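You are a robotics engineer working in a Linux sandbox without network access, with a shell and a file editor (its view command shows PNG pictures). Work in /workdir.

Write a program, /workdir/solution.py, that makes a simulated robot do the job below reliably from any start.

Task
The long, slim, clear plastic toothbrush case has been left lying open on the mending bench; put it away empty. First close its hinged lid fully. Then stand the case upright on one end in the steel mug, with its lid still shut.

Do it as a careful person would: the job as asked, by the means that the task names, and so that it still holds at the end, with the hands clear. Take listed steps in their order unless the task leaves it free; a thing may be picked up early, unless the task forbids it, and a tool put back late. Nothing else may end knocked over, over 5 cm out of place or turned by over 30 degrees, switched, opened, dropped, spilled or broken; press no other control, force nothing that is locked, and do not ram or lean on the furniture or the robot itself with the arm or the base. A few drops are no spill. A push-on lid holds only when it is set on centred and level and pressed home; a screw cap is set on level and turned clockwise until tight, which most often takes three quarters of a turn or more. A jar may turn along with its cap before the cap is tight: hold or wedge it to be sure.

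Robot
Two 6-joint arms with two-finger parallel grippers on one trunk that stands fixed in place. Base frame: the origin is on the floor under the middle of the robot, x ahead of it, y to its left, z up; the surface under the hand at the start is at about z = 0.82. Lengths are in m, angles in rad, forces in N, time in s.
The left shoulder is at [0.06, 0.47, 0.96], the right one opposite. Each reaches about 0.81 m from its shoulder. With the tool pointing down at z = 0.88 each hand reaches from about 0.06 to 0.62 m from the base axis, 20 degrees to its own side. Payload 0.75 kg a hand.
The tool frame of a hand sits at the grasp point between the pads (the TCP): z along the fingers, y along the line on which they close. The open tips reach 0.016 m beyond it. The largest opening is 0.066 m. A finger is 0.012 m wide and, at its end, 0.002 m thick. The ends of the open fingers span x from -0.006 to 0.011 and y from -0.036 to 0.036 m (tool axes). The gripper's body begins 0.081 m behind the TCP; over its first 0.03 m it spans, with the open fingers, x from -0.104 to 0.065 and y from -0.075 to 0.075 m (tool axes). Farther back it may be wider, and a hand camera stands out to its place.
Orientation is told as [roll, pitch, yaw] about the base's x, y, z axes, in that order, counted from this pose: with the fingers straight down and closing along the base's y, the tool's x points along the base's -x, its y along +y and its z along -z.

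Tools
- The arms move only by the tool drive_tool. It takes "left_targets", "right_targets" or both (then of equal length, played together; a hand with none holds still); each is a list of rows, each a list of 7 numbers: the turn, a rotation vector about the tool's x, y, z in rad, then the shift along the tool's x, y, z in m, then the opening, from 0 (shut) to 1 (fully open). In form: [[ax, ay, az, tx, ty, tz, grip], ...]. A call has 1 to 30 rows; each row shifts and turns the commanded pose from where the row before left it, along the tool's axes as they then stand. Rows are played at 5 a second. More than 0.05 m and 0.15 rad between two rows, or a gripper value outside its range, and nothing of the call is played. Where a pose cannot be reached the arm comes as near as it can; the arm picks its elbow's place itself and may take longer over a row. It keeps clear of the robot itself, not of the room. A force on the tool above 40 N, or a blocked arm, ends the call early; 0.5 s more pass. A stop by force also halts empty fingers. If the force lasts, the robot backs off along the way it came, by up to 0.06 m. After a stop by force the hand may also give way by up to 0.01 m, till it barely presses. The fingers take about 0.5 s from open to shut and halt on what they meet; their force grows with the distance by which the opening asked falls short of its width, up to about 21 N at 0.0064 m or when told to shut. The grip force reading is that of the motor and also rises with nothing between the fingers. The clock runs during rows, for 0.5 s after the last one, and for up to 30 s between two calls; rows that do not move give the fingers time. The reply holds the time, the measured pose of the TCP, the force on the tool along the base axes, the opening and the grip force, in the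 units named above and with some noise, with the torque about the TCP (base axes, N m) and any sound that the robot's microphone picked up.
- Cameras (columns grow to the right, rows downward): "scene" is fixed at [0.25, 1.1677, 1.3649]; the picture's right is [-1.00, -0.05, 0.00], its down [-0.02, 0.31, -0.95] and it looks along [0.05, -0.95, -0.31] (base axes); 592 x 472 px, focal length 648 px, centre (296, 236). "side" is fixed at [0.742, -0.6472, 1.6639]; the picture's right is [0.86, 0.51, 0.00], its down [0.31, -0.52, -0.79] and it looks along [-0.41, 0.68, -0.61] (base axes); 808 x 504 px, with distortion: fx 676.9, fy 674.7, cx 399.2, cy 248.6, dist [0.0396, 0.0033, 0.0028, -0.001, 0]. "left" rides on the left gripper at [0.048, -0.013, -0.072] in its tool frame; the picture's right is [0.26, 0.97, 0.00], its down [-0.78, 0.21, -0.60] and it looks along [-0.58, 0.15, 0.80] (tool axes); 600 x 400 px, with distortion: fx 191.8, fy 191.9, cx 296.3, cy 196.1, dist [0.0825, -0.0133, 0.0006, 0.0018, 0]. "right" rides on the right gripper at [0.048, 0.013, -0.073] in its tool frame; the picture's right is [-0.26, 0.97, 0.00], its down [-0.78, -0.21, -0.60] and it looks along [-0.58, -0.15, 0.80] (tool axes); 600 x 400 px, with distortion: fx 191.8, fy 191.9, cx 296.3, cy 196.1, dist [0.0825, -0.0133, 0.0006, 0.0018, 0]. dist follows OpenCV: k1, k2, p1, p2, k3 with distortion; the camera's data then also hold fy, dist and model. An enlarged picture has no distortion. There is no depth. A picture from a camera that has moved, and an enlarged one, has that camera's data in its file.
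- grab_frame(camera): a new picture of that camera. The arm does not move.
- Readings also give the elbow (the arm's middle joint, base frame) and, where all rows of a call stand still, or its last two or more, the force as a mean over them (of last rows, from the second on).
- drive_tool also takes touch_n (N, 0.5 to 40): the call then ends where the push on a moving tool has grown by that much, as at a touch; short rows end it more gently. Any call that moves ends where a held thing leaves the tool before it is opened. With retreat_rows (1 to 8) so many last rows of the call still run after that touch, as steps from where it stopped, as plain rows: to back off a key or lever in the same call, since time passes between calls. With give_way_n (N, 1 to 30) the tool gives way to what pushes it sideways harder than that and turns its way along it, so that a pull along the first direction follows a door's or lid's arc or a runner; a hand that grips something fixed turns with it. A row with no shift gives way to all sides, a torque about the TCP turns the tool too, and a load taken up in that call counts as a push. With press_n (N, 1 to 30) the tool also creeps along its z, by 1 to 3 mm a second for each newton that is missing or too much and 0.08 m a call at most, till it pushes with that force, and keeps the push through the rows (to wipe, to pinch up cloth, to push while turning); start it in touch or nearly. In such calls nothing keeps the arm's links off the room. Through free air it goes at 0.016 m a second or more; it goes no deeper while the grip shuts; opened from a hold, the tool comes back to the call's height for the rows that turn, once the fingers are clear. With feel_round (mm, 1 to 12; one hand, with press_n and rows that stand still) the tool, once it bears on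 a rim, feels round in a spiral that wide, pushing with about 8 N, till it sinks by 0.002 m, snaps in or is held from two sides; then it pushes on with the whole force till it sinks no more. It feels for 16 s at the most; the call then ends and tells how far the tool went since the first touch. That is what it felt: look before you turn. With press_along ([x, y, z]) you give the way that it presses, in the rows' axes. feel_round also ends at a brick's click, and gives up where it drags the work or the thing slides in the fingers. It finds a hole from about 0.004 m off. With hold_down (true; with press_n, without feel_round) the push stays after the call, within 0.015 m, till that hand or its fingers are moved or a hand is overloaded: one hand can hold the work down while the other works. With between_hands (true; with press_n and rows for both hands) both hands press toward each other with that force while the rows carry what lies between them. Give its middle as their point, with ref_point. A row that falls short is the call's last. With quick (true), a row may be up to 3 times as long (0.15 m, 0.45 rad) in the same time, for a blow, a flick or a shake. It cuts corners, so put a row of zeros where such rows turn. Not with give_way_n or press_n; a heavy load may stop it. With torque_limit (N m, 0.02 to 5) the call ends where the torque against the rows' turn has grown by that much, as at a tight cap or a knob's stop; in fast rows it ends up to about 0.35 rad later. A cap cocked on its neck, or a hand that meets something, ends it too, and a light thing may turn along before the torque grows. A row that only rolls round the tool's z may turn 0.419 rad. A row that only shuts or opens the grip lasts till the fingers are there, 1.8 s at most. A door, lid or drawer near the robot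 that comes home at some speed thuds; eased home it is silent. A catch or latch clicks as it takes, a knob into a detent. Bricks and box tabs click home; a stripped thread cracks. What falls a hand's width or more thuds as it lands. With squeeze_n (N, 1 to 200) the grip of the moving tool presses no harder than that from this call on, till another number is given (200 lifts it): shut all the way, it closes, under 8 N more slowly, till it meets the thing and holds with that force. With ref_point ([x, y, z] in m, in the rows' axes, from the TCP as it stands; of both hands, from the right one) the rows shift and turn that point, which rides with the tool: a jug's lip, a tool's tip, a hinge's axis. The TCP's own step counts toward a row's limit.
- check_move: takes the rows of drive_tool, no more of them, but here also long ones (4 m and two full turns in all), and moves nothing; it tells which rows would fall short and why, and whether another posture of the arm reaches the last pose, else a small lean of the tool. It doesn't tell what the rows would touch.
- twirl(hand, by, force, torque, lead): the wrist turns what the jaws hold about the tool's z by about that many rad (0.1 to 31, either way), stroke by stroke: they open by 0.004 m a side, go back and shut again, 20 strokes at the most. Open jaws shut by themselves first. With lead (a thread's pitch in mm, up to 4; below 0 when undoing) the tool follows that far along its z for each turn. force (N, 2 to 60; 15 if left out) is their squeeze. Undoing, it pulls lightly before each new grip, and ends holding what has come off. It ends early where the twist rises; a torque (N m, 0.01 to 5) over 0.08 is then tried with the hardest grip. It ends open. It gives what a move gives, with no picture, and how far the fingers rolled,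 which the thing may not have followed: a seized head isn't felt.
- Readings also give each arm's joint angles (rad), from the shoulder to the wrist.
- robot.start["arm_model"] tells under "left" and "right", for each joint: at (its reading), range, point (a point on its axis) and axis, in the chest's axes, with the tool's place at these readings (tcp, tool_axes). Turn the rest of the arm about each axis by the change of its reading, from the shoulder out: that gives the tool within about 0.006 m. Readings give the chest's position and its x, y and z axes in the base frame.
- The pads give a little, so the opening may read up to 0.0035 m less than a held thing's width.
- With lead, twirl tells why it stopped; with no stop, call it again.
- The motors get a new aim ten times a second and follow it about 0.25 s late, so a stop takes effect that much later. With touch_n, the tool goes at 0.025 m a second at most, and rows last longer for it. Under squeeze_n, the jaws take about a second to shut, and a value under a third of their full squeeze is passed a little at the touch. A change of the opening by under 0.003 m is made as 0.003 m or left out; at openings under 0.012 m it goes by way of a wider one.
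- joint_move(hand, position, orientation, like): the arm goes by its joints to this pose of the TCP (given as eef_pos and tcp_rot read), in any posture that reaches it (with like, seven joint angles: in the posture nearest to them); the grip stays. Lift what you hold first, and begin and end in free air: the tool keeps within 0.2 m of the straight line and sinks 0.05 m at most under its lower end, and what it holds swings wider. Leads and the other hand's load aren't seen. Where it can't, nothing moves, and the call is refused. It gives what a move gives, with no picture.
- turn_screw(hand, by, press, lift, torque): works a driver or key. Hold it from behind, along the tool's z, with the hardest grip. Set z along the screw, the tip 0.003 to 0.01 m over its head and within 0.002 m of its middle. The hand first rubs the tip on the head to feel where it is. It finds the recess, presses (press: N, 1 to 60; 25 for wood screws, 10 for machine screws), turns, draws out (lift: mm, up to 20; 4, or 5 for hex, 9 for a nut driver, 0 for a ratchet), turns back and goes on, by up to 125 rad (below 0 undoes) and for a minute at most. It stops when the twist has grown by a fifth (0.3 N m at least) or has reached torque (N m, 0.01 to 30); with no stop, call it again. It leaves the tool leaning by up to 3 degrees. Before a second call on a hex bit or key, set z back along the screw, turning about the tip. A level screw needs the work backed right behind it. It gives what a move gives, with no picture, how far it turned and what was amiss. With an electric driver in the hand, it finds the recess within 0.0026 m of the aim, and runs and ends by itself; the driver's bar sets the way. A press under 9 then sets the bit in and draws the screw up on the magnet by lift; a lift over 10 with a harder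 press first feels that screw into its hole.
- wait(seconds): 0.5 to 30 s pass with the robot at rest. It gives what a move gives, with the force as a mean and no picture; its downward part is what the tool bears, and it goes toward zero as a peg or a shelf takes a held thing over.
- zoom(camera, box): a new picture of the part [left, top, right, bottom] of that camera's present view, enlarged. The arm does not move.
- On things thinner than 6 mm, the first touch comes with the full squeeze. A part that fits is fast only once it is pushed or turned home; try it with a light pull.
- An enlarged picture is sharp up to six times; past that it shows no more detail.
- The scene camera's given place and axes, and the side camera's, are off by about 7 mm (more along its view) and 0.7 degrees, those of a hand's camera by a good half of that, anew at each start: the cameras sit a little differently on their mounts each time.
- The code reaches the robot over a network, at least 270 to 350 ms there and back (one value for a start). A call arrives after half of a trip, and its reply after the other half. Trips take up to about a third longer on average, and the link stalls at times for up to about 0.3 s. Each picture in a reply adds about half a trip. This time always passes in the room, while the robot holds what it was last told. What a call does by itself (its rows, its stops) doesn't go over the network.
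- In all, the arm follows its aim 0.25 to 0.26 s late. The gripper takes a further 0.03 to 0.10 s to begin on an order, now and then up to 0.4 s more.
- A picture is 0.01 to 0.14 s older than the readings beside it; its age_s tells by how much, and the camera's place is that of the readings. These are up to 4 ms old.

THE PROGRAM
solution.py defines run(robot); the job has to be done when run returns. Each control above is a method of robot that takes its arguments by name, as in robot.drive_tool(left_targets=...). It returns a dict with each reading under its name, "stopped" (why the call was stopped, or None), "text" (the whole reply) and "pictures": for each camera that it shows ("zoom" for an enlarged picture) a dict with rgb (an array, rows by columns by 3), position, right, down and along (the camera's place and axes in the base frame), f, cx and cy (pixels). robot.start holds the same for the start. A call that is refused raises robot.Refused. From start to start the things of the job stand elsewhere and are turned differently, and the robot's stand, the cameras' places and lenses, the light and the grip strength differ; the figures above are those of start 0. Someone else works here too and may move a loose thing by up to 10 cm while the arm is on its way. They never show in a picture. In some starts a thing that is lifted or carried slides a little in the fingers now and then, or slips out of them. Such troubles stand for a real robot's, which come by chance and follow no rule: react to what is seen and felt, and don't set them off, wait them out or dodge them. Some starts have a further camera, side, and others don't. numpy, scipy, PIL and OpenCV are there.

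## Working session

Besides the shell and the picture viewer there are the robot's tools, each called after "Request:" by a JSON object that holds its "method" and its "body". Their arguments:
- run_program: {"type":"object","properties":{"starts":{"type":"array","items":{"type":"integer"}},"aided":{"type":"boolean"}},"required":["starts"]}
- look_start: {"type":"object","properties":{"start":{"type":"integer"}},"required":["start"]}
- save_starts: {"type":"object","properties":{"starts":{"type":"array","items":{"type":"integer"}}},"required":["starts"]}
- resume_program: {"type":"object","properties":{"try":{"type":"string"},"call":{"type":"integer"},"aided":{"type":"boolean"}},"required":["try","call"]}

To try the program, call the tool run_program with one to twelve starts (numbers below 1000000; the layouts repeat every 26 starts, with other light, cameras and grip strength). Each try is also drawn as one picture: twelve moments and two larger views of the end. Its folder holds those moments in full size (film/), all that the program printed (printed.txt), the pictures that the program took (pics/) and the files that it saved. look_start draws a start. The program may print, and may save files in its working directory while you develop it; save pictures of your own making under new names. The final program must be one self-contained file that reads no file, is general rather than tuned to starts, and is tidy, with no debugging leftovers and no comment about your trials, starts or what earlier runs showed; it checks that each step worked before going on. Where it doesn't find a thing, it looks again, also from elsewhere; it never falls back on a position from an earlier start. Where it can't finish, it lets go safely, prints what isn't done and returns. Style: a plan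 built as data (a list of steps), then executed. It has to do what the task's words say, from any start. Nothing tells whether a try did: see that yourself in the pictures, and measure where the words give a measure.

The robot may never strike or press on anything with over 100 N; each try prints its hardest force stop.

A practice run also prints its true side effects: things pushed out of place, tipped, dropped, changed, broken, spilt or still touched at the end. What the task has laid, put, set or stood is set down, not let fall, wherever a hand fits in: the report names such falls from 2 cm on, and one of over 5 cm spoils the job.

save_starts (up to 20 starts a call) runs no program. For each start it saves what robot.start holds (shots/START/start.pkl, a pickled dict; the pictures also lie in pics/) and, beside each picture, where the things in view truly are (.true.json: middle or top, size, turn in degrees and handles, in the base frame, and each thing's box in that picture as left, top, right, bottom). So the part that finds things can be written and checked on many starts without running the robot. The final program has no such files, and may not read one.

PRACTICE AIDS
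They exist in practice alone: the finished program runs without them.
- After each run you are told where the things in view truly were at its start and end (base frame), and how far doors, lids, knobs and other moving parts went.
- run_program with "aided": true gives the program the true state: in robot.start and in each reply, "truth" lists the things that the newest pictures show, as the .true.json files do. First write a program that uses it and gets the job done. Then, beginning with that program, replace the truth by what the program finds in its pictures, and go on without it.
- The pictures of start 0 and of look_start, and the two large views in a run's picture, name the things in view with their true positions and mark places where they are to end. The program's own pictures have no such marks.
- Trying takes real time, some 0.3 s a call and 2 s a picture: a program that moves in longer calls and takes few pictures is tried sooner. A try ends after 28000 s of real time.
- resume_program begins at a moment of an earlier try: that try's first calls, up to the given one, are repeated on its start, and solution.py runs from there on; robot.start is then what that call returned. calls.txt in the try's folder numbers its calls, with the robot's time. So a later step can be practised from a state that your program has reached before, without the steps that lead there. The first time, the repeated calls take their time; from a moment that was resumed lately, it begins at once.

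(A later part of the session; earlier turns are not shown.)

Request:
{"method": "run_program", "body": {"starts": [7686,7791,7896,8001,8106,8211,8316,8421,8526,8631]}}

```text
start 7686: the program ran to its end; ended at 215 s after 120 calls; force stops 0; side effects: none; picture: runs/037_start7686/film.png
truly, at the start (base frame, m): travel case lid middle [0.437, -0.044, 0.856], turned to 110.0 degrees (shut 0.0, open 110.0); toothbrush travel case middle [0.412, -0.065, 0.831], turned -49.0 degrees; steel mug middle [0.504, 0.268, 0.864], turned -11.0 degrees; toothbrush middle [0.47, -0.294, 0.828], turned 90.0 degrees; bobbin middle [0.625, 0.26, 0.826], turned 90.0 degrees; stitch length dial middle [0.734, -0.225, 1.053], turned to 60.0 degrees (shut 0.0, open 180.0); spare bobbin middle [0.622, 0.3, 0.826], turned 90.0 degrees; notions tray middle [0.645, -0.23, 0.83], turned -90.0 degrees; denim patch middle [0.654, 0.127, 0.821], its own corners [[0.608, 0.189, 0.821], [0.613, 0.069, 0.822], [0.697, 0.066, 0.821], [0.692, 0.186, 0.821]], 100% lying open; thread tension dial middle [0.739, 0.055, 1.058], turned to 90.0 degrees (shut 0.0, open 180.0); striped hem sample middle [0.653, -0.073, 0.821], its own corners [[0.62, -0.003, 0.822], [0.611, -0.132, 0.822], [0.684, -0.143, 0.821], [0.693, -0.013, 0.821]], 100% lying open; thread spool middle [0.625, 0.37, 0.845], turned 90.0 degrees; thimble middle [0.613, -0.37, 0.831], turned 90.0 degrees
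truly, at the end (base frame, m): travel case lid middle [0.52, 0.27, 0.921], turned to 0.0 degrees (shut 0.0, open 110.0); toothbrush travel case middle [0.53, 0.252, 0.921], turned -3.0 degrees; steel mug middle [0.504, 0.268, 0.864], turned -12.0 degrees; toothbrush middle [0.47, -0.294, 0.828], turned 90.0 degrees
truly, parts that move: travel case lid turns from 0 (shut) to 110 (open) degrees: 110 at the start, -0 to 110 on the way, 0 at the end; stitch length dial turns from 0 (shut) to 180 (open) degrees: 60 at the start, 60 to 60 on the way, 60 at the end; thread tension dial turns from 0 (shut) to 180 (open) degrees: 90 at the start, 90 to 90 on the way, 90 at the end; needle bar slides from 0 (shut) to 10 (open) mm: 0 at the start, 0 to 0 on the way, 0 at the end; sewing machine power switch slides from 0 (shut) to 14 (open) mm: 0 at the start, 0 to 0 on the way, 0 at the end; presser foot lever slides from 0 (shut) to 14 (open) mm: 0 at the start, 0 to 0 on the way, 0 at the end; sewing hand wheel turns from 0 (shut) to 360 (open) degrees: -0 at the start, -0 to -0 on the way, -0 at the end; ultrasonic start button slides from 0 (shut) to 3 (open) mm: -0 at the start, -0 to -0 on the way, -0 at the end
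fold: the case has been moved
Done: the case is shut and stands in the mug.

start 7791: the program ran to its end; ended at 222 s after 117 calls; force stops 0; side effects: none; picture: runs/037_start7791/film.png
truly, at the start (base frame, m): travel case lid middle [0.426, -0.056, 0.856], turned to 110.0 degrees (shut 0.0, open 110.0); toothbrush travel case middle [0.458, -0.061, 0.831], turned 81.0 degrees; steel mug middle [0.387, 0.199, 0.864], turned 129.0 degrees; toothbrush middle [0.36, -0.35, 0.828], turned 90.0 degrees; thread tension dial middle [0.689, 0.105, 1.058], turned to 90.0 degrees (shut 0.0, open 180.0); stitch length dial middle [0.684, -0.175, 1.053], turned to 60.0 degrees (shut 0.0, open 180.0); sewing start button middle [0.697, 0.098, 1.01], slid to -0.0 (shut 0.0, open 0.003)
truly, at the end (base frame, m): travel case lid middle [0.36, 0.215, 0.921], turned to 0.0 degrees (shut 0.0, open 110.0); toothbrush travel case middle [0.38, 0.219, 0.921], turned -92.0 degrees; steel mug middle [0.387, 0.199, 0.864], turned 129.0 degrees; toothbrush middle [0.36, -0.35, 0.828], turned 90.0 degrees
truly, parts that move: travel case lid turns from 0 (shut) to 110 (open) degrees: 110 at the start, -0 to 110 on the way, 0 at the end; thread tension dial turns from 0 (shut) to 180 (open) degrees: 90 at the start, 90 to 90 on the way, 90 at the end; stitch length dial turns from 0 (shut) to 180 (open) degrees: 60 at the start, 60 to 60 on the way, 60 at the end; sewing start button slides from 0 (shut) to 3 (open) mm: -0 at the start, -0 to -0 on the way, -0 at the end; needle bar slides from 0 (shut) to 10 (open) mm: 0 at the start, 0 to 0 on the way, 0 at the end; sewing hand wheel turns from 0 (shut) to 360 (open) degrees: -0 at the start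, -0 to -0 on the way, -0 at the end; sewing machine power switch slides from 0 (shut) to 14 (open) mm: 0 at the start, 0 to 0 on the way, 0 at the end; presser foot lever slides from 0 (shut) to 14 (open) mm: 0 at the start, 0 to 0 on the way, 0 at the end
fold: the case has been moved
Done: the case is shut and stands in the mug.

start 7896: the program ran to its end; ended at 184 s after 109 calls; force stops 0; side effects: none; picture: runs/037_start7896/film.png
truly, at the start (base frame, m): travel case lid middle [0.476, -0.029, 0.856], turned to 110.0 degrees (shut 0.0, open 110.0); toothbrush travel case middle [0.456, -0.003, 0.831], turned -142.0 degrees; steel mug middle [0.478, 0.314, 0.864], turned -154.0 degrees; toothbrush middle [0.42, -0.233, 0.828], turned 90.0 degrees; stitch length dial middle [0.684, -0.125, 1.053], turned to 60.0 degrees (shut 0.0, open 180.0); notions tray middle [0.595, -0.13, 0.83], turned -90.0 degrees; thread tension dial middle [0.689, 0.155, 1.058], turned to 90.0 degrees (shut 0.0, open 180.0); thimble middle [0.563, -0.27, 0.831], turned 90.0 degrees; sewing start button middle [0.697, 0.148, 1.01], slid to -0.0 (shut 0.0, open 0.003); brass button middle [0.59, -0.25, 0.824], turned 90.0 degrees; striped hem sample middle [0.603, 0.027, 0.821], its own corners [[0.57, 0.097, 0.822], [0.561, -0.032, 0.822], [0.634, -0.043, 0.821], [0.643, 0.087, 0.821]], 100% lying open; denim patch middle [0.604, 0.227, 0.821], its own corners [[0.558, 0.289, 0.821], [0.563, 0.169, 0.822], [0.647, 0.166, 0.821], [0.642, 0.286, 0.821]], 100% lying open
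truly, at the end (base frame, m): travel case lid middle [0.441, 0.296, 0.921], turned to 0.0 degrees (shut 0.0, open 110.0); toothbrush travel case middle [0.46, 0.303, 0.921], turned -164.0 degrees; steel mug middle [0.476, 0.313, 0.864], turned -152.0 degrees; toothbrush middle [0.42, -0.233, 0.828], turned 90.0 degrees
truly, parts that move: travel case lid turns from 0 (shut) to 110 (open) degrees: 110 at the start, -0 to 110 on the way, 0 at the end; stitch length dial turns from 0 (shut) to 180 (open) degrees: 60 at the start, 60 to 60 on the way, 60 at the end; thread tension dial turns from 0 (shut) to 180 (open) degrees: 90 at the start, 90 to 90 on the way, 90 at the end; sewing start button slides from 0 (shut) to 3 (open) mm: -0 at the start, -0 to -0 on the way, -0 at the end; sewing machine power switch slides from 0 (shut) to 14 (open) mm: 0 at the start, 0 to 0 on the way, 0 at the end; needle bar slides from 0 (shut) to 10 (open) mm: 0 at the start, 0 to 0 on the way, 0 at the end; presser foot lever slides from 0 (shut) to 14 (open) mm: 0 at the start, 0 to 0 on the way, 0 at the end; bobbin winder switch slides from 0 (shut) to 14 (open) mm: 0 at the start, 0 to 0 on the way, 0 at the end
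Done: the case is shut and stands in the mug.

start 8001: the program ran to its end; ended at 240 s after 128 calls; force stops 0; side effects: none; picture: runs/037_start8001/film.png
truly, at the start (base frame, m): travel case lid middle [0.361, -0.05, 0.856], turned to 110.0 degrees (shut 0.0, open 110.0); toothbrush travel case middle [0.328, -0.049, 0.831], turned -92.0 degrees; steel mug middle [0.407, 0.288, 0.864], turned -13.0 degrees; thread tension dial middle [0.689, 0.155, 1.058], turned to 90.0 degrees (shut 0.0, open 180.0); toothbrush middle [0.42, -0.34, 0.828], turned 90.0 degrees; sewing start button middle [0.697, 0.148, 1.01], slid to -0.0 (shut 0.0, open 0.003); denim patch middle [0.603, 0.227, 0.821], its own corners [[0.558, 0.289, 0.821], [0.563, 0.169, 0.822], [0.647, 0.166, 0.821], [0.642, 0.286, 0.821]], 100% lying open; stitch length dial middle [0.684, -0.125, 1.053], turned to 60.0 degrees (shut 0.0, open 180.0); bobbin middle [0.575, 0.36, 0.826], turned 90.0 degrees; striped hem sample middle [0.603, 0.027, 0.821], its own corners [[0.57, 0.097, 0.822], [0.561, -0.032, 0.822], [0.634, -0.043, 0.821], [0.643, 0.087, 0.821]], 100% lying open; notions tray middle [0.595, -0.13, 0.83], turned -90.0 degrees; thimble middle [0.563, -0.27, 0.831], turned 90.0 degrees; needle bar middle [0.726, 0.143, 0.959], slid to 0.0 (shut 0.0, open 0.01); spare bobbin middle [0.572, 0.4, 0.826], turned 90.0 degrees; brass button middle [0.59, -0.25, 0.824], turned 90.0 degrees
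truly, at the end (base frame, m): travel case lid middle [0.417, 0.273, 0.921], turned to 0.0 degrees (shut 0.0, open 110.0); toothbrush travel case middle [0.436, 0.282, 0.921], turned -19.0 degrees; steel mug middle [0.407, 0.288, 0.864], turned -13.0 degrees; toothbrush middle [0.42, -0.34, 0.828], turned 90.0 degrees
truly, parts that move: travel case lid turns from 0 (shut) to 110 (open) degrees: 110 at the start, 0 to 110 on the way, 0 at the end; thread tension dial turns from 0 (shut) to 180 (open) degrees: 90 at the start, 90 to 90 on the way, 90 at the end; sewing start button slides from 0 (shut) to 3 (open) mm: -0 at the start, -0 to -0 on the way, -0 at the end; stitch length dial turns from 0 (shut) to 180 (open) degrees: 60 at the start, 60 to 60 on the way, 60 at the end; needle bar slides from 0 (shut) to 10 (open) mm: 0 at the start, 0 to 0 on the way, 0 at the end; sewing machine power switch slides from 0 (shut) to 14 (open) mm: 0 at the start, 0 to 0 on the way, 0 at the end; ultrasonic start button slides from 0 (shut) to 3 (open) mm: -0 at the start, -0 to -0 on the way, -0 at the end; bobbin winder switch slides from 0 (shut) to 14 (open) mm: 0 at the start, 0 to 0 on the way, 0 at the end
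fold: the case has been moved
Done: the case is shut and stands in the mug.

start 8106: the program ran to its end; ended at 186 s after 107 calls; force stops 0; side effects: none; picture: runs/037_start8106/film.png
truly, at the start (base frame, m): travel case lid middle [0.433, -0.129, 0.856], turned to 110.0 degrees (shut 0.0, open 110.0); toothbrush travel case middle [0.441, -0.097, 0.831], turned 166.0 degrees; steel mug middle [0.526, 0.241, 0.864], turned 69.0 degrees; toothbrush middle [0.47, -0.34, 0.828], turned 90.0 degrees
truly, at the end (base frame, m): travel case lid middle [0.523, 0.255, 0.921], turned to 0.0 degrees (shut 0.0, open 110.0); toothbrush travel case middle [0.541, 0.264, 0.921], turned 109.0 degrees; steel mug middle [0.526, 0.241, 0.864], turned 69.0 degrees; toothbrush middle [0.47, -0.34, 0.828], turned 90.0 degrees
truly, parts that move: travel case lid turns from 0 (shut) to 110 (open) degrees: 110 at the start, 0 to 110 on the way, 0 at the end; sewing machine power switch slides from 0 (shut) to 14 (open) mm: 0 at the start, 0 to 0 on the way, 0 at the end; stitch length dial turns from 0 (shut) to 180 (open) degrees: 60 at the start, 60 to 60 on the way, 60 at the end; ultrasonic start button slides from 0 (shut) to 3 (open) mm: -0 at the start, -0 to -0 on the way, -0 at the end; sewing start button slides from 0 (shut) to 3 (open) mm: -0 at the start, -0 to -0 on the way, -0 at the end; thread tension dial turns from 0 (shut) to 180 (open) degrees: 90 at the start, 90 to 90 on the way, 90 at the end; needle bar slides from 0 (shut) to 10 (open) mm: 0 at the start, 0 to 0 on the way, 0 at the end; bobbin winder switch slides from 0 (shut) to 14 (open) mm: 0 at the start, 0 to 0 on the way, 0 at the end
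Done: the case is shut and stands in the mug.

start 8211: the program ran to its end; ended at 203 s after 115 calls; force stops 0; side effects: none; picture: runs/037_start8211/film.png
truly, at the start (base frame, m): travel case lid middle [0.39, -0.28, 0.856], turned to 110.0 degrees (shut 0.0, open 110.0); toothbrush travel case middle [0.37, -0.254, 0.831], turned -143.0 degrees; steel mug middle [0.384, -0.025, 0.864], turned -52.0 degrees; thread spool middle [0.575, 0.47, 0.845], turned 90.0 degrees; thread spool middle [0.575, 0.42, 0.845], turned 90.0 degrees; cloth-wrapped button blank middle [0.585, 0.532, 0.828], turned 90.0 degrees; spare bobbin middle [0.572, 0.35, 0.826], turned 90.0 degrees; cloth-wrapped button blank middle [0.585, 0.568, 0.828], turned 90.0 degrees; toothbrush middle [0.42, -0.52, 0.828], turned 90.0 degrees
truly, at the end (base frame, m): travel case lid middle [0.385, -0.049, 0.921], turned to 0.0 degrees (shut 0.0, open 110.0); toothbrush travel case middle [0.405, -0.047, 0.921], turned 124.0 degrees; steel mug middle [0.384, -0.025, 0.864], turned -52.0 degrees; toothbrush middle [0.42, -0.52, 0.828], turned 90.0 degrees
truly, parts that move: travel case lid turns from 0 (shut) to 110 (open) degrees: 110 at the start, -0 to 110 on the way, 0 at the end; ultrasonic start button slides from 0 (shut) to 3 (open) mm: -0 at the start, -0 to -0 on the way, -0 at the end; sewing machine power switch slides from 0 (shut) to 14 (open) mm: 0 at the start, 0 to 0 on the way, 0 at the end; stitch length dial turns from 0 (shut) to 180 (open) degrees: 60 at the start, 60 to 60 on the way, 60 at the end; sewing hand wheel turns from 0 (shut) to 360 (open) degrees: -0 at the start, -0 to -0 on the way, -0 at the end; thread tension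 dial turns from 0 (shut) to 180 (open) degrees: 90 at the start, 90 to 90 on the way, 90 at the end; sewing start button slides from 0 (shut) to 3 (open) mm: -0 at the start, -0 to -0 on the way, -0 at the end; needle bar slides from 0 (shut) to 10 (open) mm: 0 at the start, 0 to 0 on the way, 0 at the end
fold: the case is not where it was
Done: the case is shut and stands in the mug.

start 8316: the program ran to its end; ended at 195 s after 116 calls; force stops 0; side effects: none; picture: runs/037_start8316/film.png
truly, at the start (base frame, m): travel case lid middle [0.322, -0.161, 0.856], turned to 110.0 degrees (shut 0.0, open 110.0); toothbrush travel case middle [0.354, -0.169, 0.831], turned 76.0 degrees; steel mug middle [0.487, 0.229, 0.864], turned -134.0 degrees; toothbrush middle [0.42, -0.419, 0.828], turned 90.0 degrees; thimble middle [0.563, -0.27, 0.831], turned 90.0 degrees; stitch length dial middle [0.684, -0.125, 1.053], turned to 60.0 degrees (shut 0.0, open 180.0); brass button middle [0.59, -0.25, 0.824], turned 90.0 degrees; notions tray middle [0.595, -0.13, 0.83], turned -90.0 degrees; striped hem sample middle [0.603, 0.027, 0.821], its own corners [[0.57, 0.097, 0.822], [0.561, -0.032, 0.822], [0.634, -0.043, 0.821], [0.643, 0.087, 0.821]], 100% lying open; thread tension dial middle [0.689, 0.155, 1.058], turned to 90.0 degrees (shut 0.0, open 180.0); ultrasonic start button middle [0.582, -0.42, 0.873], slid to -0.0 (shut 0.0, open 0.003); sewing start button middle [0.697, 0.148, 1.01], slid to -0.0 (shut 0.0, open 0.003); coat button middle [0.63, -0.225, 0.822], turned 90.0 degrees; sewing machine power switch middle [0.687, -0.118, 0.92], slid to 0.0 (shut 0.0, open 0.014)
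truly, at the end (base frame, m): travel case lid middle [0.456, 0.205, 0.921], turned to -0.0 degrees (shut 0.0, open 110.0); toothbrush travel case middle [0.475, 0.213, 0.921], turned 42.0 degrees; steel mug middle [0.487, 0.229, 0.864], turned -134.0 degrees; toothbrush middle [0.42, -0.419, 0.828], turned 90.0 degrees
truly, parts that move: travel case lid turns from 0 (shut) to 110 (open) degrees: 110 at the start, -0 to 110 on the way, -0 at the end; stitch length dial turns from 0 (shut) to 180 (open) degrees: 60 at the start, 60 to 60 on the way, 60 at the end; thread tension dial turns from 0 (shut) to 180 (open) degrees: 90 at the start, 90 to 90 on the way, 90 at the end; ultrasonic start button slides from 0 (shut) to 3 (open) mm: -0 at the start, -0 to -0 on the way, -0 at the end; sewing start button slides from 0 (shut) to 3 (open) mm: -0 at the start, -0 to -0 on the way, -0 at the end; sewing machine power switch slides from 0 (shut) to 14 (open) mm: 0 at the start, 0 to 0 on the way, 0 at the end; sewing hand wheel turns from 0 (shut) to 360 (open) degrees: -0 at the start, -0 to -0 on the way, -0 at the end; needle bar slides from 0 (shut) to 10 (open) mm: 0 at the start, 0 to 0 on the way, 0 at the end
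Done: the case is shut and stands in the mug.

start 8421: the program ran to its end; ended at 381 s after 213 calls; force stops 0; side effects: none; picture: runs/037_start8421/film.png
truly, at the start (base frame, m): travel case lid middle [0.402, -0.093, 0.856], turned to 110.0 degrees (shut 0.0, open 110.0); toothbrush travel case middle [0.405, -0.06, 0.831], turned 174.0 degrees; steel mug middle [0.414, 0.283, 0.864], turned -152.0 degrees; toothbrush middle [0.42, -0.24, 0.828], turned 90.0 degrees; stitch length dial middle [0.684, -0.175, 1.053], turned to 60.0 degrees (shut 0.0, open 180.0); thread tension dial middle [0.689, 0.105, 1.058], turned to 90.0 degrees (shut 0.0, open 180.0); notions tray middle [0.595, -0.18, 0.83], turned -90.0 degrees; striped hem sample middle [0.603, -0.023, 0.821], its own corners [[0.57, 0.047, 0.822], [0.561, -0.082, 0.822], [0.634, -0.093, 0.821], [0.643, 0.037, 0.821]], 100% lying open; sewing start button middle [0.697, 0.098, 1.01], slid to -0.0 (shut 0.0, open 0.003); thimble middle [0.563, -0.32, 0.831], turned 90.0 degrees; sewing machine power switch middle [0.687, -0.168, 0.92], slid to 0.0 (shut 0.0, open 0.014)
truly, at the end (base frame, m): travel case lid middle [0.398, 0.268, 0.921], turned to 0.0 degrees (shut 0.0, open 110.0); toothbrush travel case middle [0.378, 0.265, 0.921], turned -144.0 degrees; steel mug middle [0.4, 0.279, 0.864], turned -144.0 degrees; toothbrush middle [0.42, -0.24, 0.828], turned 90.0 degrees
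truly, parts that move: travel case lid turns from 0 (shut) to 110 (open) degrees: 110 at the start, -0 to 110 on the way, 0 at the end; stitch length dial turns from 0 (shut) to 180 (open) degrees: 60 at the start, 60 to 60 on the way, 60 at the end; thread tension dial turns from 0 (shut) to 180 (open) degrees: 90 at the start, 90 to 90 on the way, 90 at the end; sewing start button slides from 0 (shut) to 3 (open) mm: -0 at the start, -0 to -0 on the way, -0 at the end; sewing machine power switch slides from 0 (shut) to 14 (open) mm: 0 at the start, 0 to 0 on the way, 0 at the end; needle bar slides from 0 (shut) to 10 (open) mm: 0 at the start, 0 to 0 on the way, 0 at the end; sewing hand wheel turns from 0 (shut) to 360 (open) degrees: -0 at the start, -0 to -0 on the way, -0 at the end; presser foot lever slides from 0 (shut) to 14 (open) mm: 0 at the start, 0 to 0 on the way, 0 at the end
check: the case is not in the mug
relay: the case is not where it was
Done: the case is shut and stands in the mug.

start 8526: the program ran to its end; ended at 226 s after 131 calls; force stops 0; side effects: none; picture: runs/037_start8526/film.png
truly, at the start (base frame, m): travel case lid middle [0.464, 0.063, 0.856], turned to 110.0 degrees (shut 0.0, open 110.0); toothbrush travel case middle [0.435, 0.047, 0.831], turned -61.0 degrees; steel mug middle [0.373, 0.406, 0.864], turned 27.0 degrees; toothbrush middle [0.42, -0.154, 0.828], turned 90.0 degrees; stitch length dial middle [0.684, -0.125, 1.053], turned to 60.0 degrees (shut 0.0, open 180.0); notions tray middle [0.595, -0.13, 0.83], turned -90.0 degrees; thread tension dial middle [0.689, 0.155, 1.058], turned to 90.0 degrees (shut 0.0, open 180.0); striped hem sample middle [0.603, 0.027, 0.821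], its own corners [[0.57, 0.097, 0.822], [0.561, -0.032, 0.822], [0.634, -0.043, 0.821], [0.643, 0.087, 0.821]], 100% lying open; sewing start button middle [0.697, 0.148, 1.01], slid to -0.0 (shut 0.0, open 0.003); sewing machine power switch middle [0.688, -0.118, 0.92], slid to 0.0 (shut 0.0, open 0.014); thimble middle [0.563, -0.27, 0.831], turned 90.0 degrees; denim patch middle [0.603, 0.227, 0.821], its own corners [[0.558, 0.289, 0.821], [0.563, 0.169, 0.822], [0.647, 0.166, 0.821], [0.642, 0.286, 0.821]], 100% lying open; bobbin middle [0.575, 0.36, 0.826], turned 90.0 degrees
truly, at the end (base frame, m): travel case lid middle [0.384, 0.404, 0.921], turned to 0.0 degrees (shut 0.0, open 110.0); toothbrush travel case middle [0.398, 0.418, 0.921], turned 36.0 degrees; steel mug middle [0.373, 0.406, 0.864], turned 27.0 degrees; toothbrush middle [0.42, -0.154, 0.828], turned 90.0 degrees
truly, parts that move: travel case lid turns from 0 (shut) to 110 (open) degrees: 110 at the start, -0 to 110 on the way, 0 at the end; stitch length dial turns from 0 (shut) to 180 (open) degrees: 60 at the start, 60 to 60 on the way, 60 at the end; thread tension dial turns from 0 (shut) to 180 (open) degrees: 90 at the start, 90 to 90 on the way, 90 at the end; sewing start button slides from 0 (shut) to 3 (open) mm: -0 at the start, -0 to -0 on the way, -0 at the end; sewing machine power switch slides from 0 (shut) to 14 (open) mm: 0 at the start, 0 to 0 on the way, 0 at the end; needle bar slides from 0 (shut) to 10 (open) mm: 0 at the start, 0 to 0 on the way, 0 at the end; presser foot lever slides from 0 (shut) to 14 (open) mm: 0 at the start, 0 to 0 on the way, 0 at the end; press ram slides from 0 (shut) to 58 (open) mm: -0 at the start, -0 to -0 on the way,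 -0 at the end
fold: the case has been moved
take: the case has slid in the fingers
Done: the case is shut and stands in the mug.

start 8631: the program ran to its end; ended at 458 s after 245 calls; force stops 0; side effects: none; picture: runs/037_start8631/film.png
truly, at the start (base frame, m): travel case lid middle [0.334, -0.295, 0.856], turned to 110.0 degrees (shut 0.0, open 110.0); toothbrush travel case middle [0.362, -0.312, 0.831], turned 59.0 degrees; steel mug middle [0.457, -0.128, 0.864], turned 35.0 degrees; thread spool middle [0.575, 0.42, 0.845], turned 90.0 degrees; stitch length dial middle [0.684, -0.225, 1.053], turned to 60.0 degrees (shut 0.0, open 180.0); thread spool middle [0.575, 0.37, 0.845], turned 90.0 degrees; cloth-wrapped button blank middle [0.585, 0.482, 0.828], turned 90.0 degrees; thimble middle [0.563, -0.37, 0.831], turned 90.0 degrees; cloth-wrapped button blank middle [0.585, 0.518, 0.828], turned 90.0 degrees; press ram middle [0.655, 0.64, 0.95], slid to -0.0 (shut 0.0, open 0.058); toothbrush middle [0.42, -0.57, 0.828], turned 90.0 degrees; brass button middle [0.59, -0.35, 0.824], turned 90.0 degrees
truly, at the end (base frame, m): travel case lid middle [0.464, -0.116, 0.921], turned to 0.0 degrees (shut 0.0, open 110.0); toothbrush travel case middle [0.484, -0.117, 0.921], turned -92.0 degrees; steel mug middle [0.457, -0.128, 0.864], turned 35.0 degrees
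truly, parts that move: travel case lid turns from 0 (shut) to 110 (open) degrees: 110 at the start, -0 to 110 on the way, 0 at the end; stitch length dial turns from 0 (shut) to 180 (open) degrees: 60 at the start, 60 to 60 on the way, 60 at the end; press ram slides from 0 (shut) to 58 (open) mm: -0 at the start, -0 to -0 on the way, -0 at the end; ultrasonic start button slides from 0 (shut) to 3 (open) mm: -0 at the start, -0 to -0 on the way, -0 at the end; sewing hand wheel turns from 0 (shut) to 360 (open) degrees: -0 at the start, -0 to -0 on the way, -0 at the end; sewing machine power switch slides from 0 (shut) to 14 (open) mm: 0 at the start, 0 to 0 on the way, 0 at the end; thread tension dial turns from 0 (shut) to 180 (open) degrees: 90 at the start, 90 to 90 on the way, 90 at the end; sewing start button slides from 0 (shut) to 3 (open) mm: -0 at the start, -0 to -0 on the way, -0 at the end
fold: the case is not where it was
aim: the mug is not where it was
aim: the mug is not where it was
recheck: the case will not go in, held as it is
aim: the mug is not where it was
aim: the mug is not where it was
recheck: the case will not go in, held as it is
erect: stopped in row 4 (right hand): the held thing left the tool; the commanded pose is now the measured one
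check: the case is not in the mug
Done: the case is shut and stands in the mug.
```

```bash
cd /workdir && cmp solution.py old/final_v20.py && echo same && cat runs/037_start8421/printed.txt | tail -60 && ls runs/037_start8421 runs/037_start8421/film && cat up.py
```

```text
same
check: the case is not in the mug
relay: the case is not where it was
Done: the case is shut and stands in the mug.
runs/037_start8421:
calls.txt
film
film.png
pics
printed.txt
solution.py

runs/037_start8421/film:
00_0s.png
01_39s.png
02_67s.png
03_86s.png
04_109s.png
05_125s.png
06_155s.png
07_184s.png
08_229s.png
09_277s.png
10_344s.png
11_381s.png
from tu import *
run=sys.argv[1]; names=sys.argv[2].split(',')
ims=[]
for n in names:
    f=glob.glob(f'runs/{run}/pics/{int(n):03d}_*.png')[0]; ims.append(cv2.resize(cv2.imread(f),(600,400)))
mont(ims,'v/a.png',4,0.75,names)
```

View /workdir/runs/037_start8421/film.png

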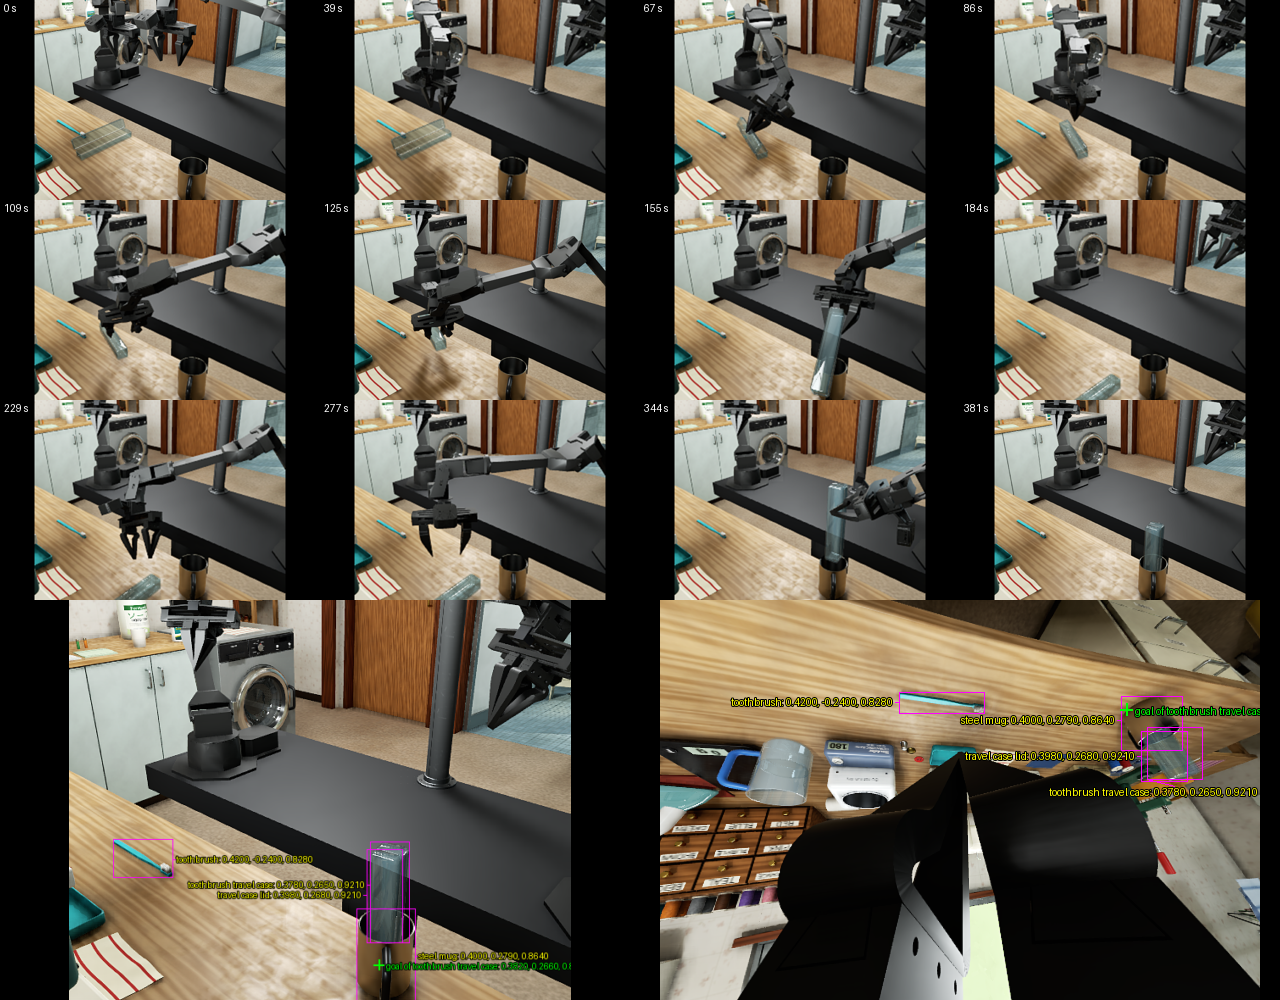

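```bash
cd /workdir && cut -c1-170 runs/037_start8421/calls.txt | sed -n 1,400p | awk 'NR>=60 && NR<=150'; ls runs/037_start8421/pics | grep png | tr '\n' ' '
```

```text
60 116.0 s grab_frame
61 117.8 s drive_tool
62 118.2 s grab_frame
63 119.7 s drive_tool
64 121.5 s drive_tool
65 123.1 s drive_tool
66 123.4 s grab_frame
67 124.8 s grab_frame
68 125.4 s grab_frame
69 125.9 s grab_frame
70 126.5 s grab_frame
71 132.1 s drive_tool
72 132.5 s zoom
73 135.0 s drive_tool
74 135.3 s zoom
75 139.4 s drive_tool
76 139.7 s zoom
77 142.6 s drive_tool
78 142.9 s zoom
79 144.9 s drive_tool
80 145.2 s zoom
81 146.8 s drive_tool
82 147.2 s zoom
83 148.5 s drive_tool
84 149.9 s drive_tool
85 151.2 s drive_tool
86 152.5 s drive_tool
87 153.7 s drive_tool
88 155.0 s drive_tool
89 156.2 s drive_tool
90 157.5 s drive_tool
91 158.8 s drive_tool
92 159.2 s zoom
93 160.8 s drive_tool
94 162.1 s drive_tool
95 163.1 s drive_tool
96 164.2 s drive_tool
97 165.2 s drive_tool
98 166.3 s drive_tool
99 167.4 s drive_tool
100 168.5 s drive_tool
101 169.5 s drive_tool
102 170.6 s drive_tool
103 171.7 s drive_tool
104 173.3 s drive_tool
105 174.6 s drive_tool
106 177.1 s drive_tool
107 177.5 s grab_frame
108 184.3 s drive_tool
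109 185.8 s drive_tool
110 186.2 s grab_frame
111 186.7 s grab_frame
112 187.3 s grab_frame
113 187.8 s grab_frame
114 188.7 s grab_frame
115 189.3 s grab_frame
116 189.8 s grab_frame
117 190.3 s grab_frame
118 217.2 s drive_tool
119 217.6 s grab_frame
120 228.7 s drive_tool
121 229.0 s grab_frame
122 237.8 s drive_tool
123 238.1 s grab_frame
124 244.5 s drive_tool
125 244.8 s grab_frame
126 246.5 s drive_tool
127 246.8 s grab_frame
128 248.9 s drive_tool
129 249.2 s grab_frame
130 251.0 s drive_tool
131 251.4 s grab_frame
132 253.3 s drive_tool
133 253.7 s grab_frame
134 255.4 s drive_tool
135 257.3 s drive_tool
136 259.1 s drive_tool
137 259.5 s grab_frame
138 267.2 s drive_tool
139 267.6 s grab_frame
140 276.6 s drive_tool
141 277.0 s grab_frame
142 283.4 s drive_tool
143 283.7 s grab_frame
144 285.7 s drive_tool
145 286.0 s grab_frame
146 287.9 s drive_tool
147 288.2 s grab_frame
148 290.0 s drive_tool
149 290.4 s grab_frame
150 292.0 s drive_tool
000_left.png 000_right.png 000_scene.png 000_side.png 002_left.png 003_right.png 009_scene.png 010_right.png 011_left.png 012_side.png 015_right.png 018_right.png 020_right.png 022_right.png 025_right.png 038_right.png 041_right.png 050_right.png 052_right.png 055_right.png 067_left.png 069_left.png 071_left.png 074_left.png 076_left.png 081_left.png 082_scene.png 083_right.png 084_left.png 085_side.png 088_zoom.png 090_zoom.png 093_zoom.png 095_zoom.png 097_zoom.png 100_zoom.png 111_zoom.png 128_left.png 132_scene.png 133_right.png 134_left.png 135_side.png 136_scene.png 137_right.png 138_left.png 139_side.png 142_left.png 144_left.png 147_left.png 150_left.png 152_left.png 154_left.png 156_left.png 158_left.png 163_left.png 165_left.png 168_left.png 170_left.png 172_left.png 174_left.png 176_left.png 187_left.png 190_left.png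 192_left.png 194_left.png 196_left.png 200_left.png 201_scene.png 202_right.png 203_left.png 204_side.png 206_zoom.png 208_zoom.png 210_zoom.png 212_zoom.png 223_zoom.png 238_left.png 241_scene.png 242_right.png 243_left.png 244_side.png 
```

```bash
cd /workdir && wc -l solution.py && ls src && grep -n "^def \|^class " solution.py | head -200
```

```text
1445 solution.py
a_geom.py
b_arm.py
c_see.py
d_plan.py
e_job.py
x_dev.py
29:class Setback(Exception):
33:class Impasse(Setback):
39:def about(axis, angle):
50:def rx(angle):
54:def ry(angle):
58:def rz(angle):
62:def turn(vector):
66:def norm(vectors):
70:class Pose:
103:def camera_of(picture):
107:class Kinematics:
168:class Arm:
263:def grid(*axes):
267:def blur(image, sigma):
271:def ramp(value, low, high):
279:def convolve(image, kernel):
283:def finger_shapes(opening):
289:class View:
363:def silhouette(view, frames, shapes):
382:def mounting_error(view):
395:def nearest_steps(view, pixels, normals, reach):
408:def fit_outline(view, frames_of, shapes, start, spread, reach):
447:def rounded_box(height):
455:class Case:
503:def fit_case(view, guess, slack, hinge=0.0):
521:def refit_case(view, guess, slack, hinge=0.0):
535:def streaks(view, count):
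565:def find_case(view, expected, postures=POSTURES):
590:def consensus(fits, dead_ends=()):
601:def best_posture(views, fits, case, expected):
615:def fit_held(view, tool, grip):
628:class Bench:
651:def rims(view, z, xs=XS, ys=YS):
668:def find_mug(views):
677:def fit_rim(view, guess, slack):
688:def mouth_tint(view, rim):
696:def lies_apart(views, rim):
714:def reach_for(point, hold, roll=0.0):
720:def backed(pose, distance):
724:def on_flap(case, hold, lean, along, off, lead=0.0, roll=None):
730:def lean_of(case):
734:def rocking(case, hold):
745:def in_pinch(case, hold, lean, lead=0.0, roll=None):
750:def pinching(case, hold):
757:def folding(case, hold):
764:def leaving(case, hold):
769:def sweeping(case, hold):
778:def pressing(case, hold, along):
785:def gripping(case, hold):
790:def viewing(R, point):
795:def upright(rim, heading, height, aside=0.0, short=0.0):
801:def sighting(arm, rim, heading):
817:def cheapest(options, complaint):
824:class Planner:
1010:def outlook(arm, aside=0.3, yaw=30, tilt=33):
1019:class Job:
1421:def run(robot):
```

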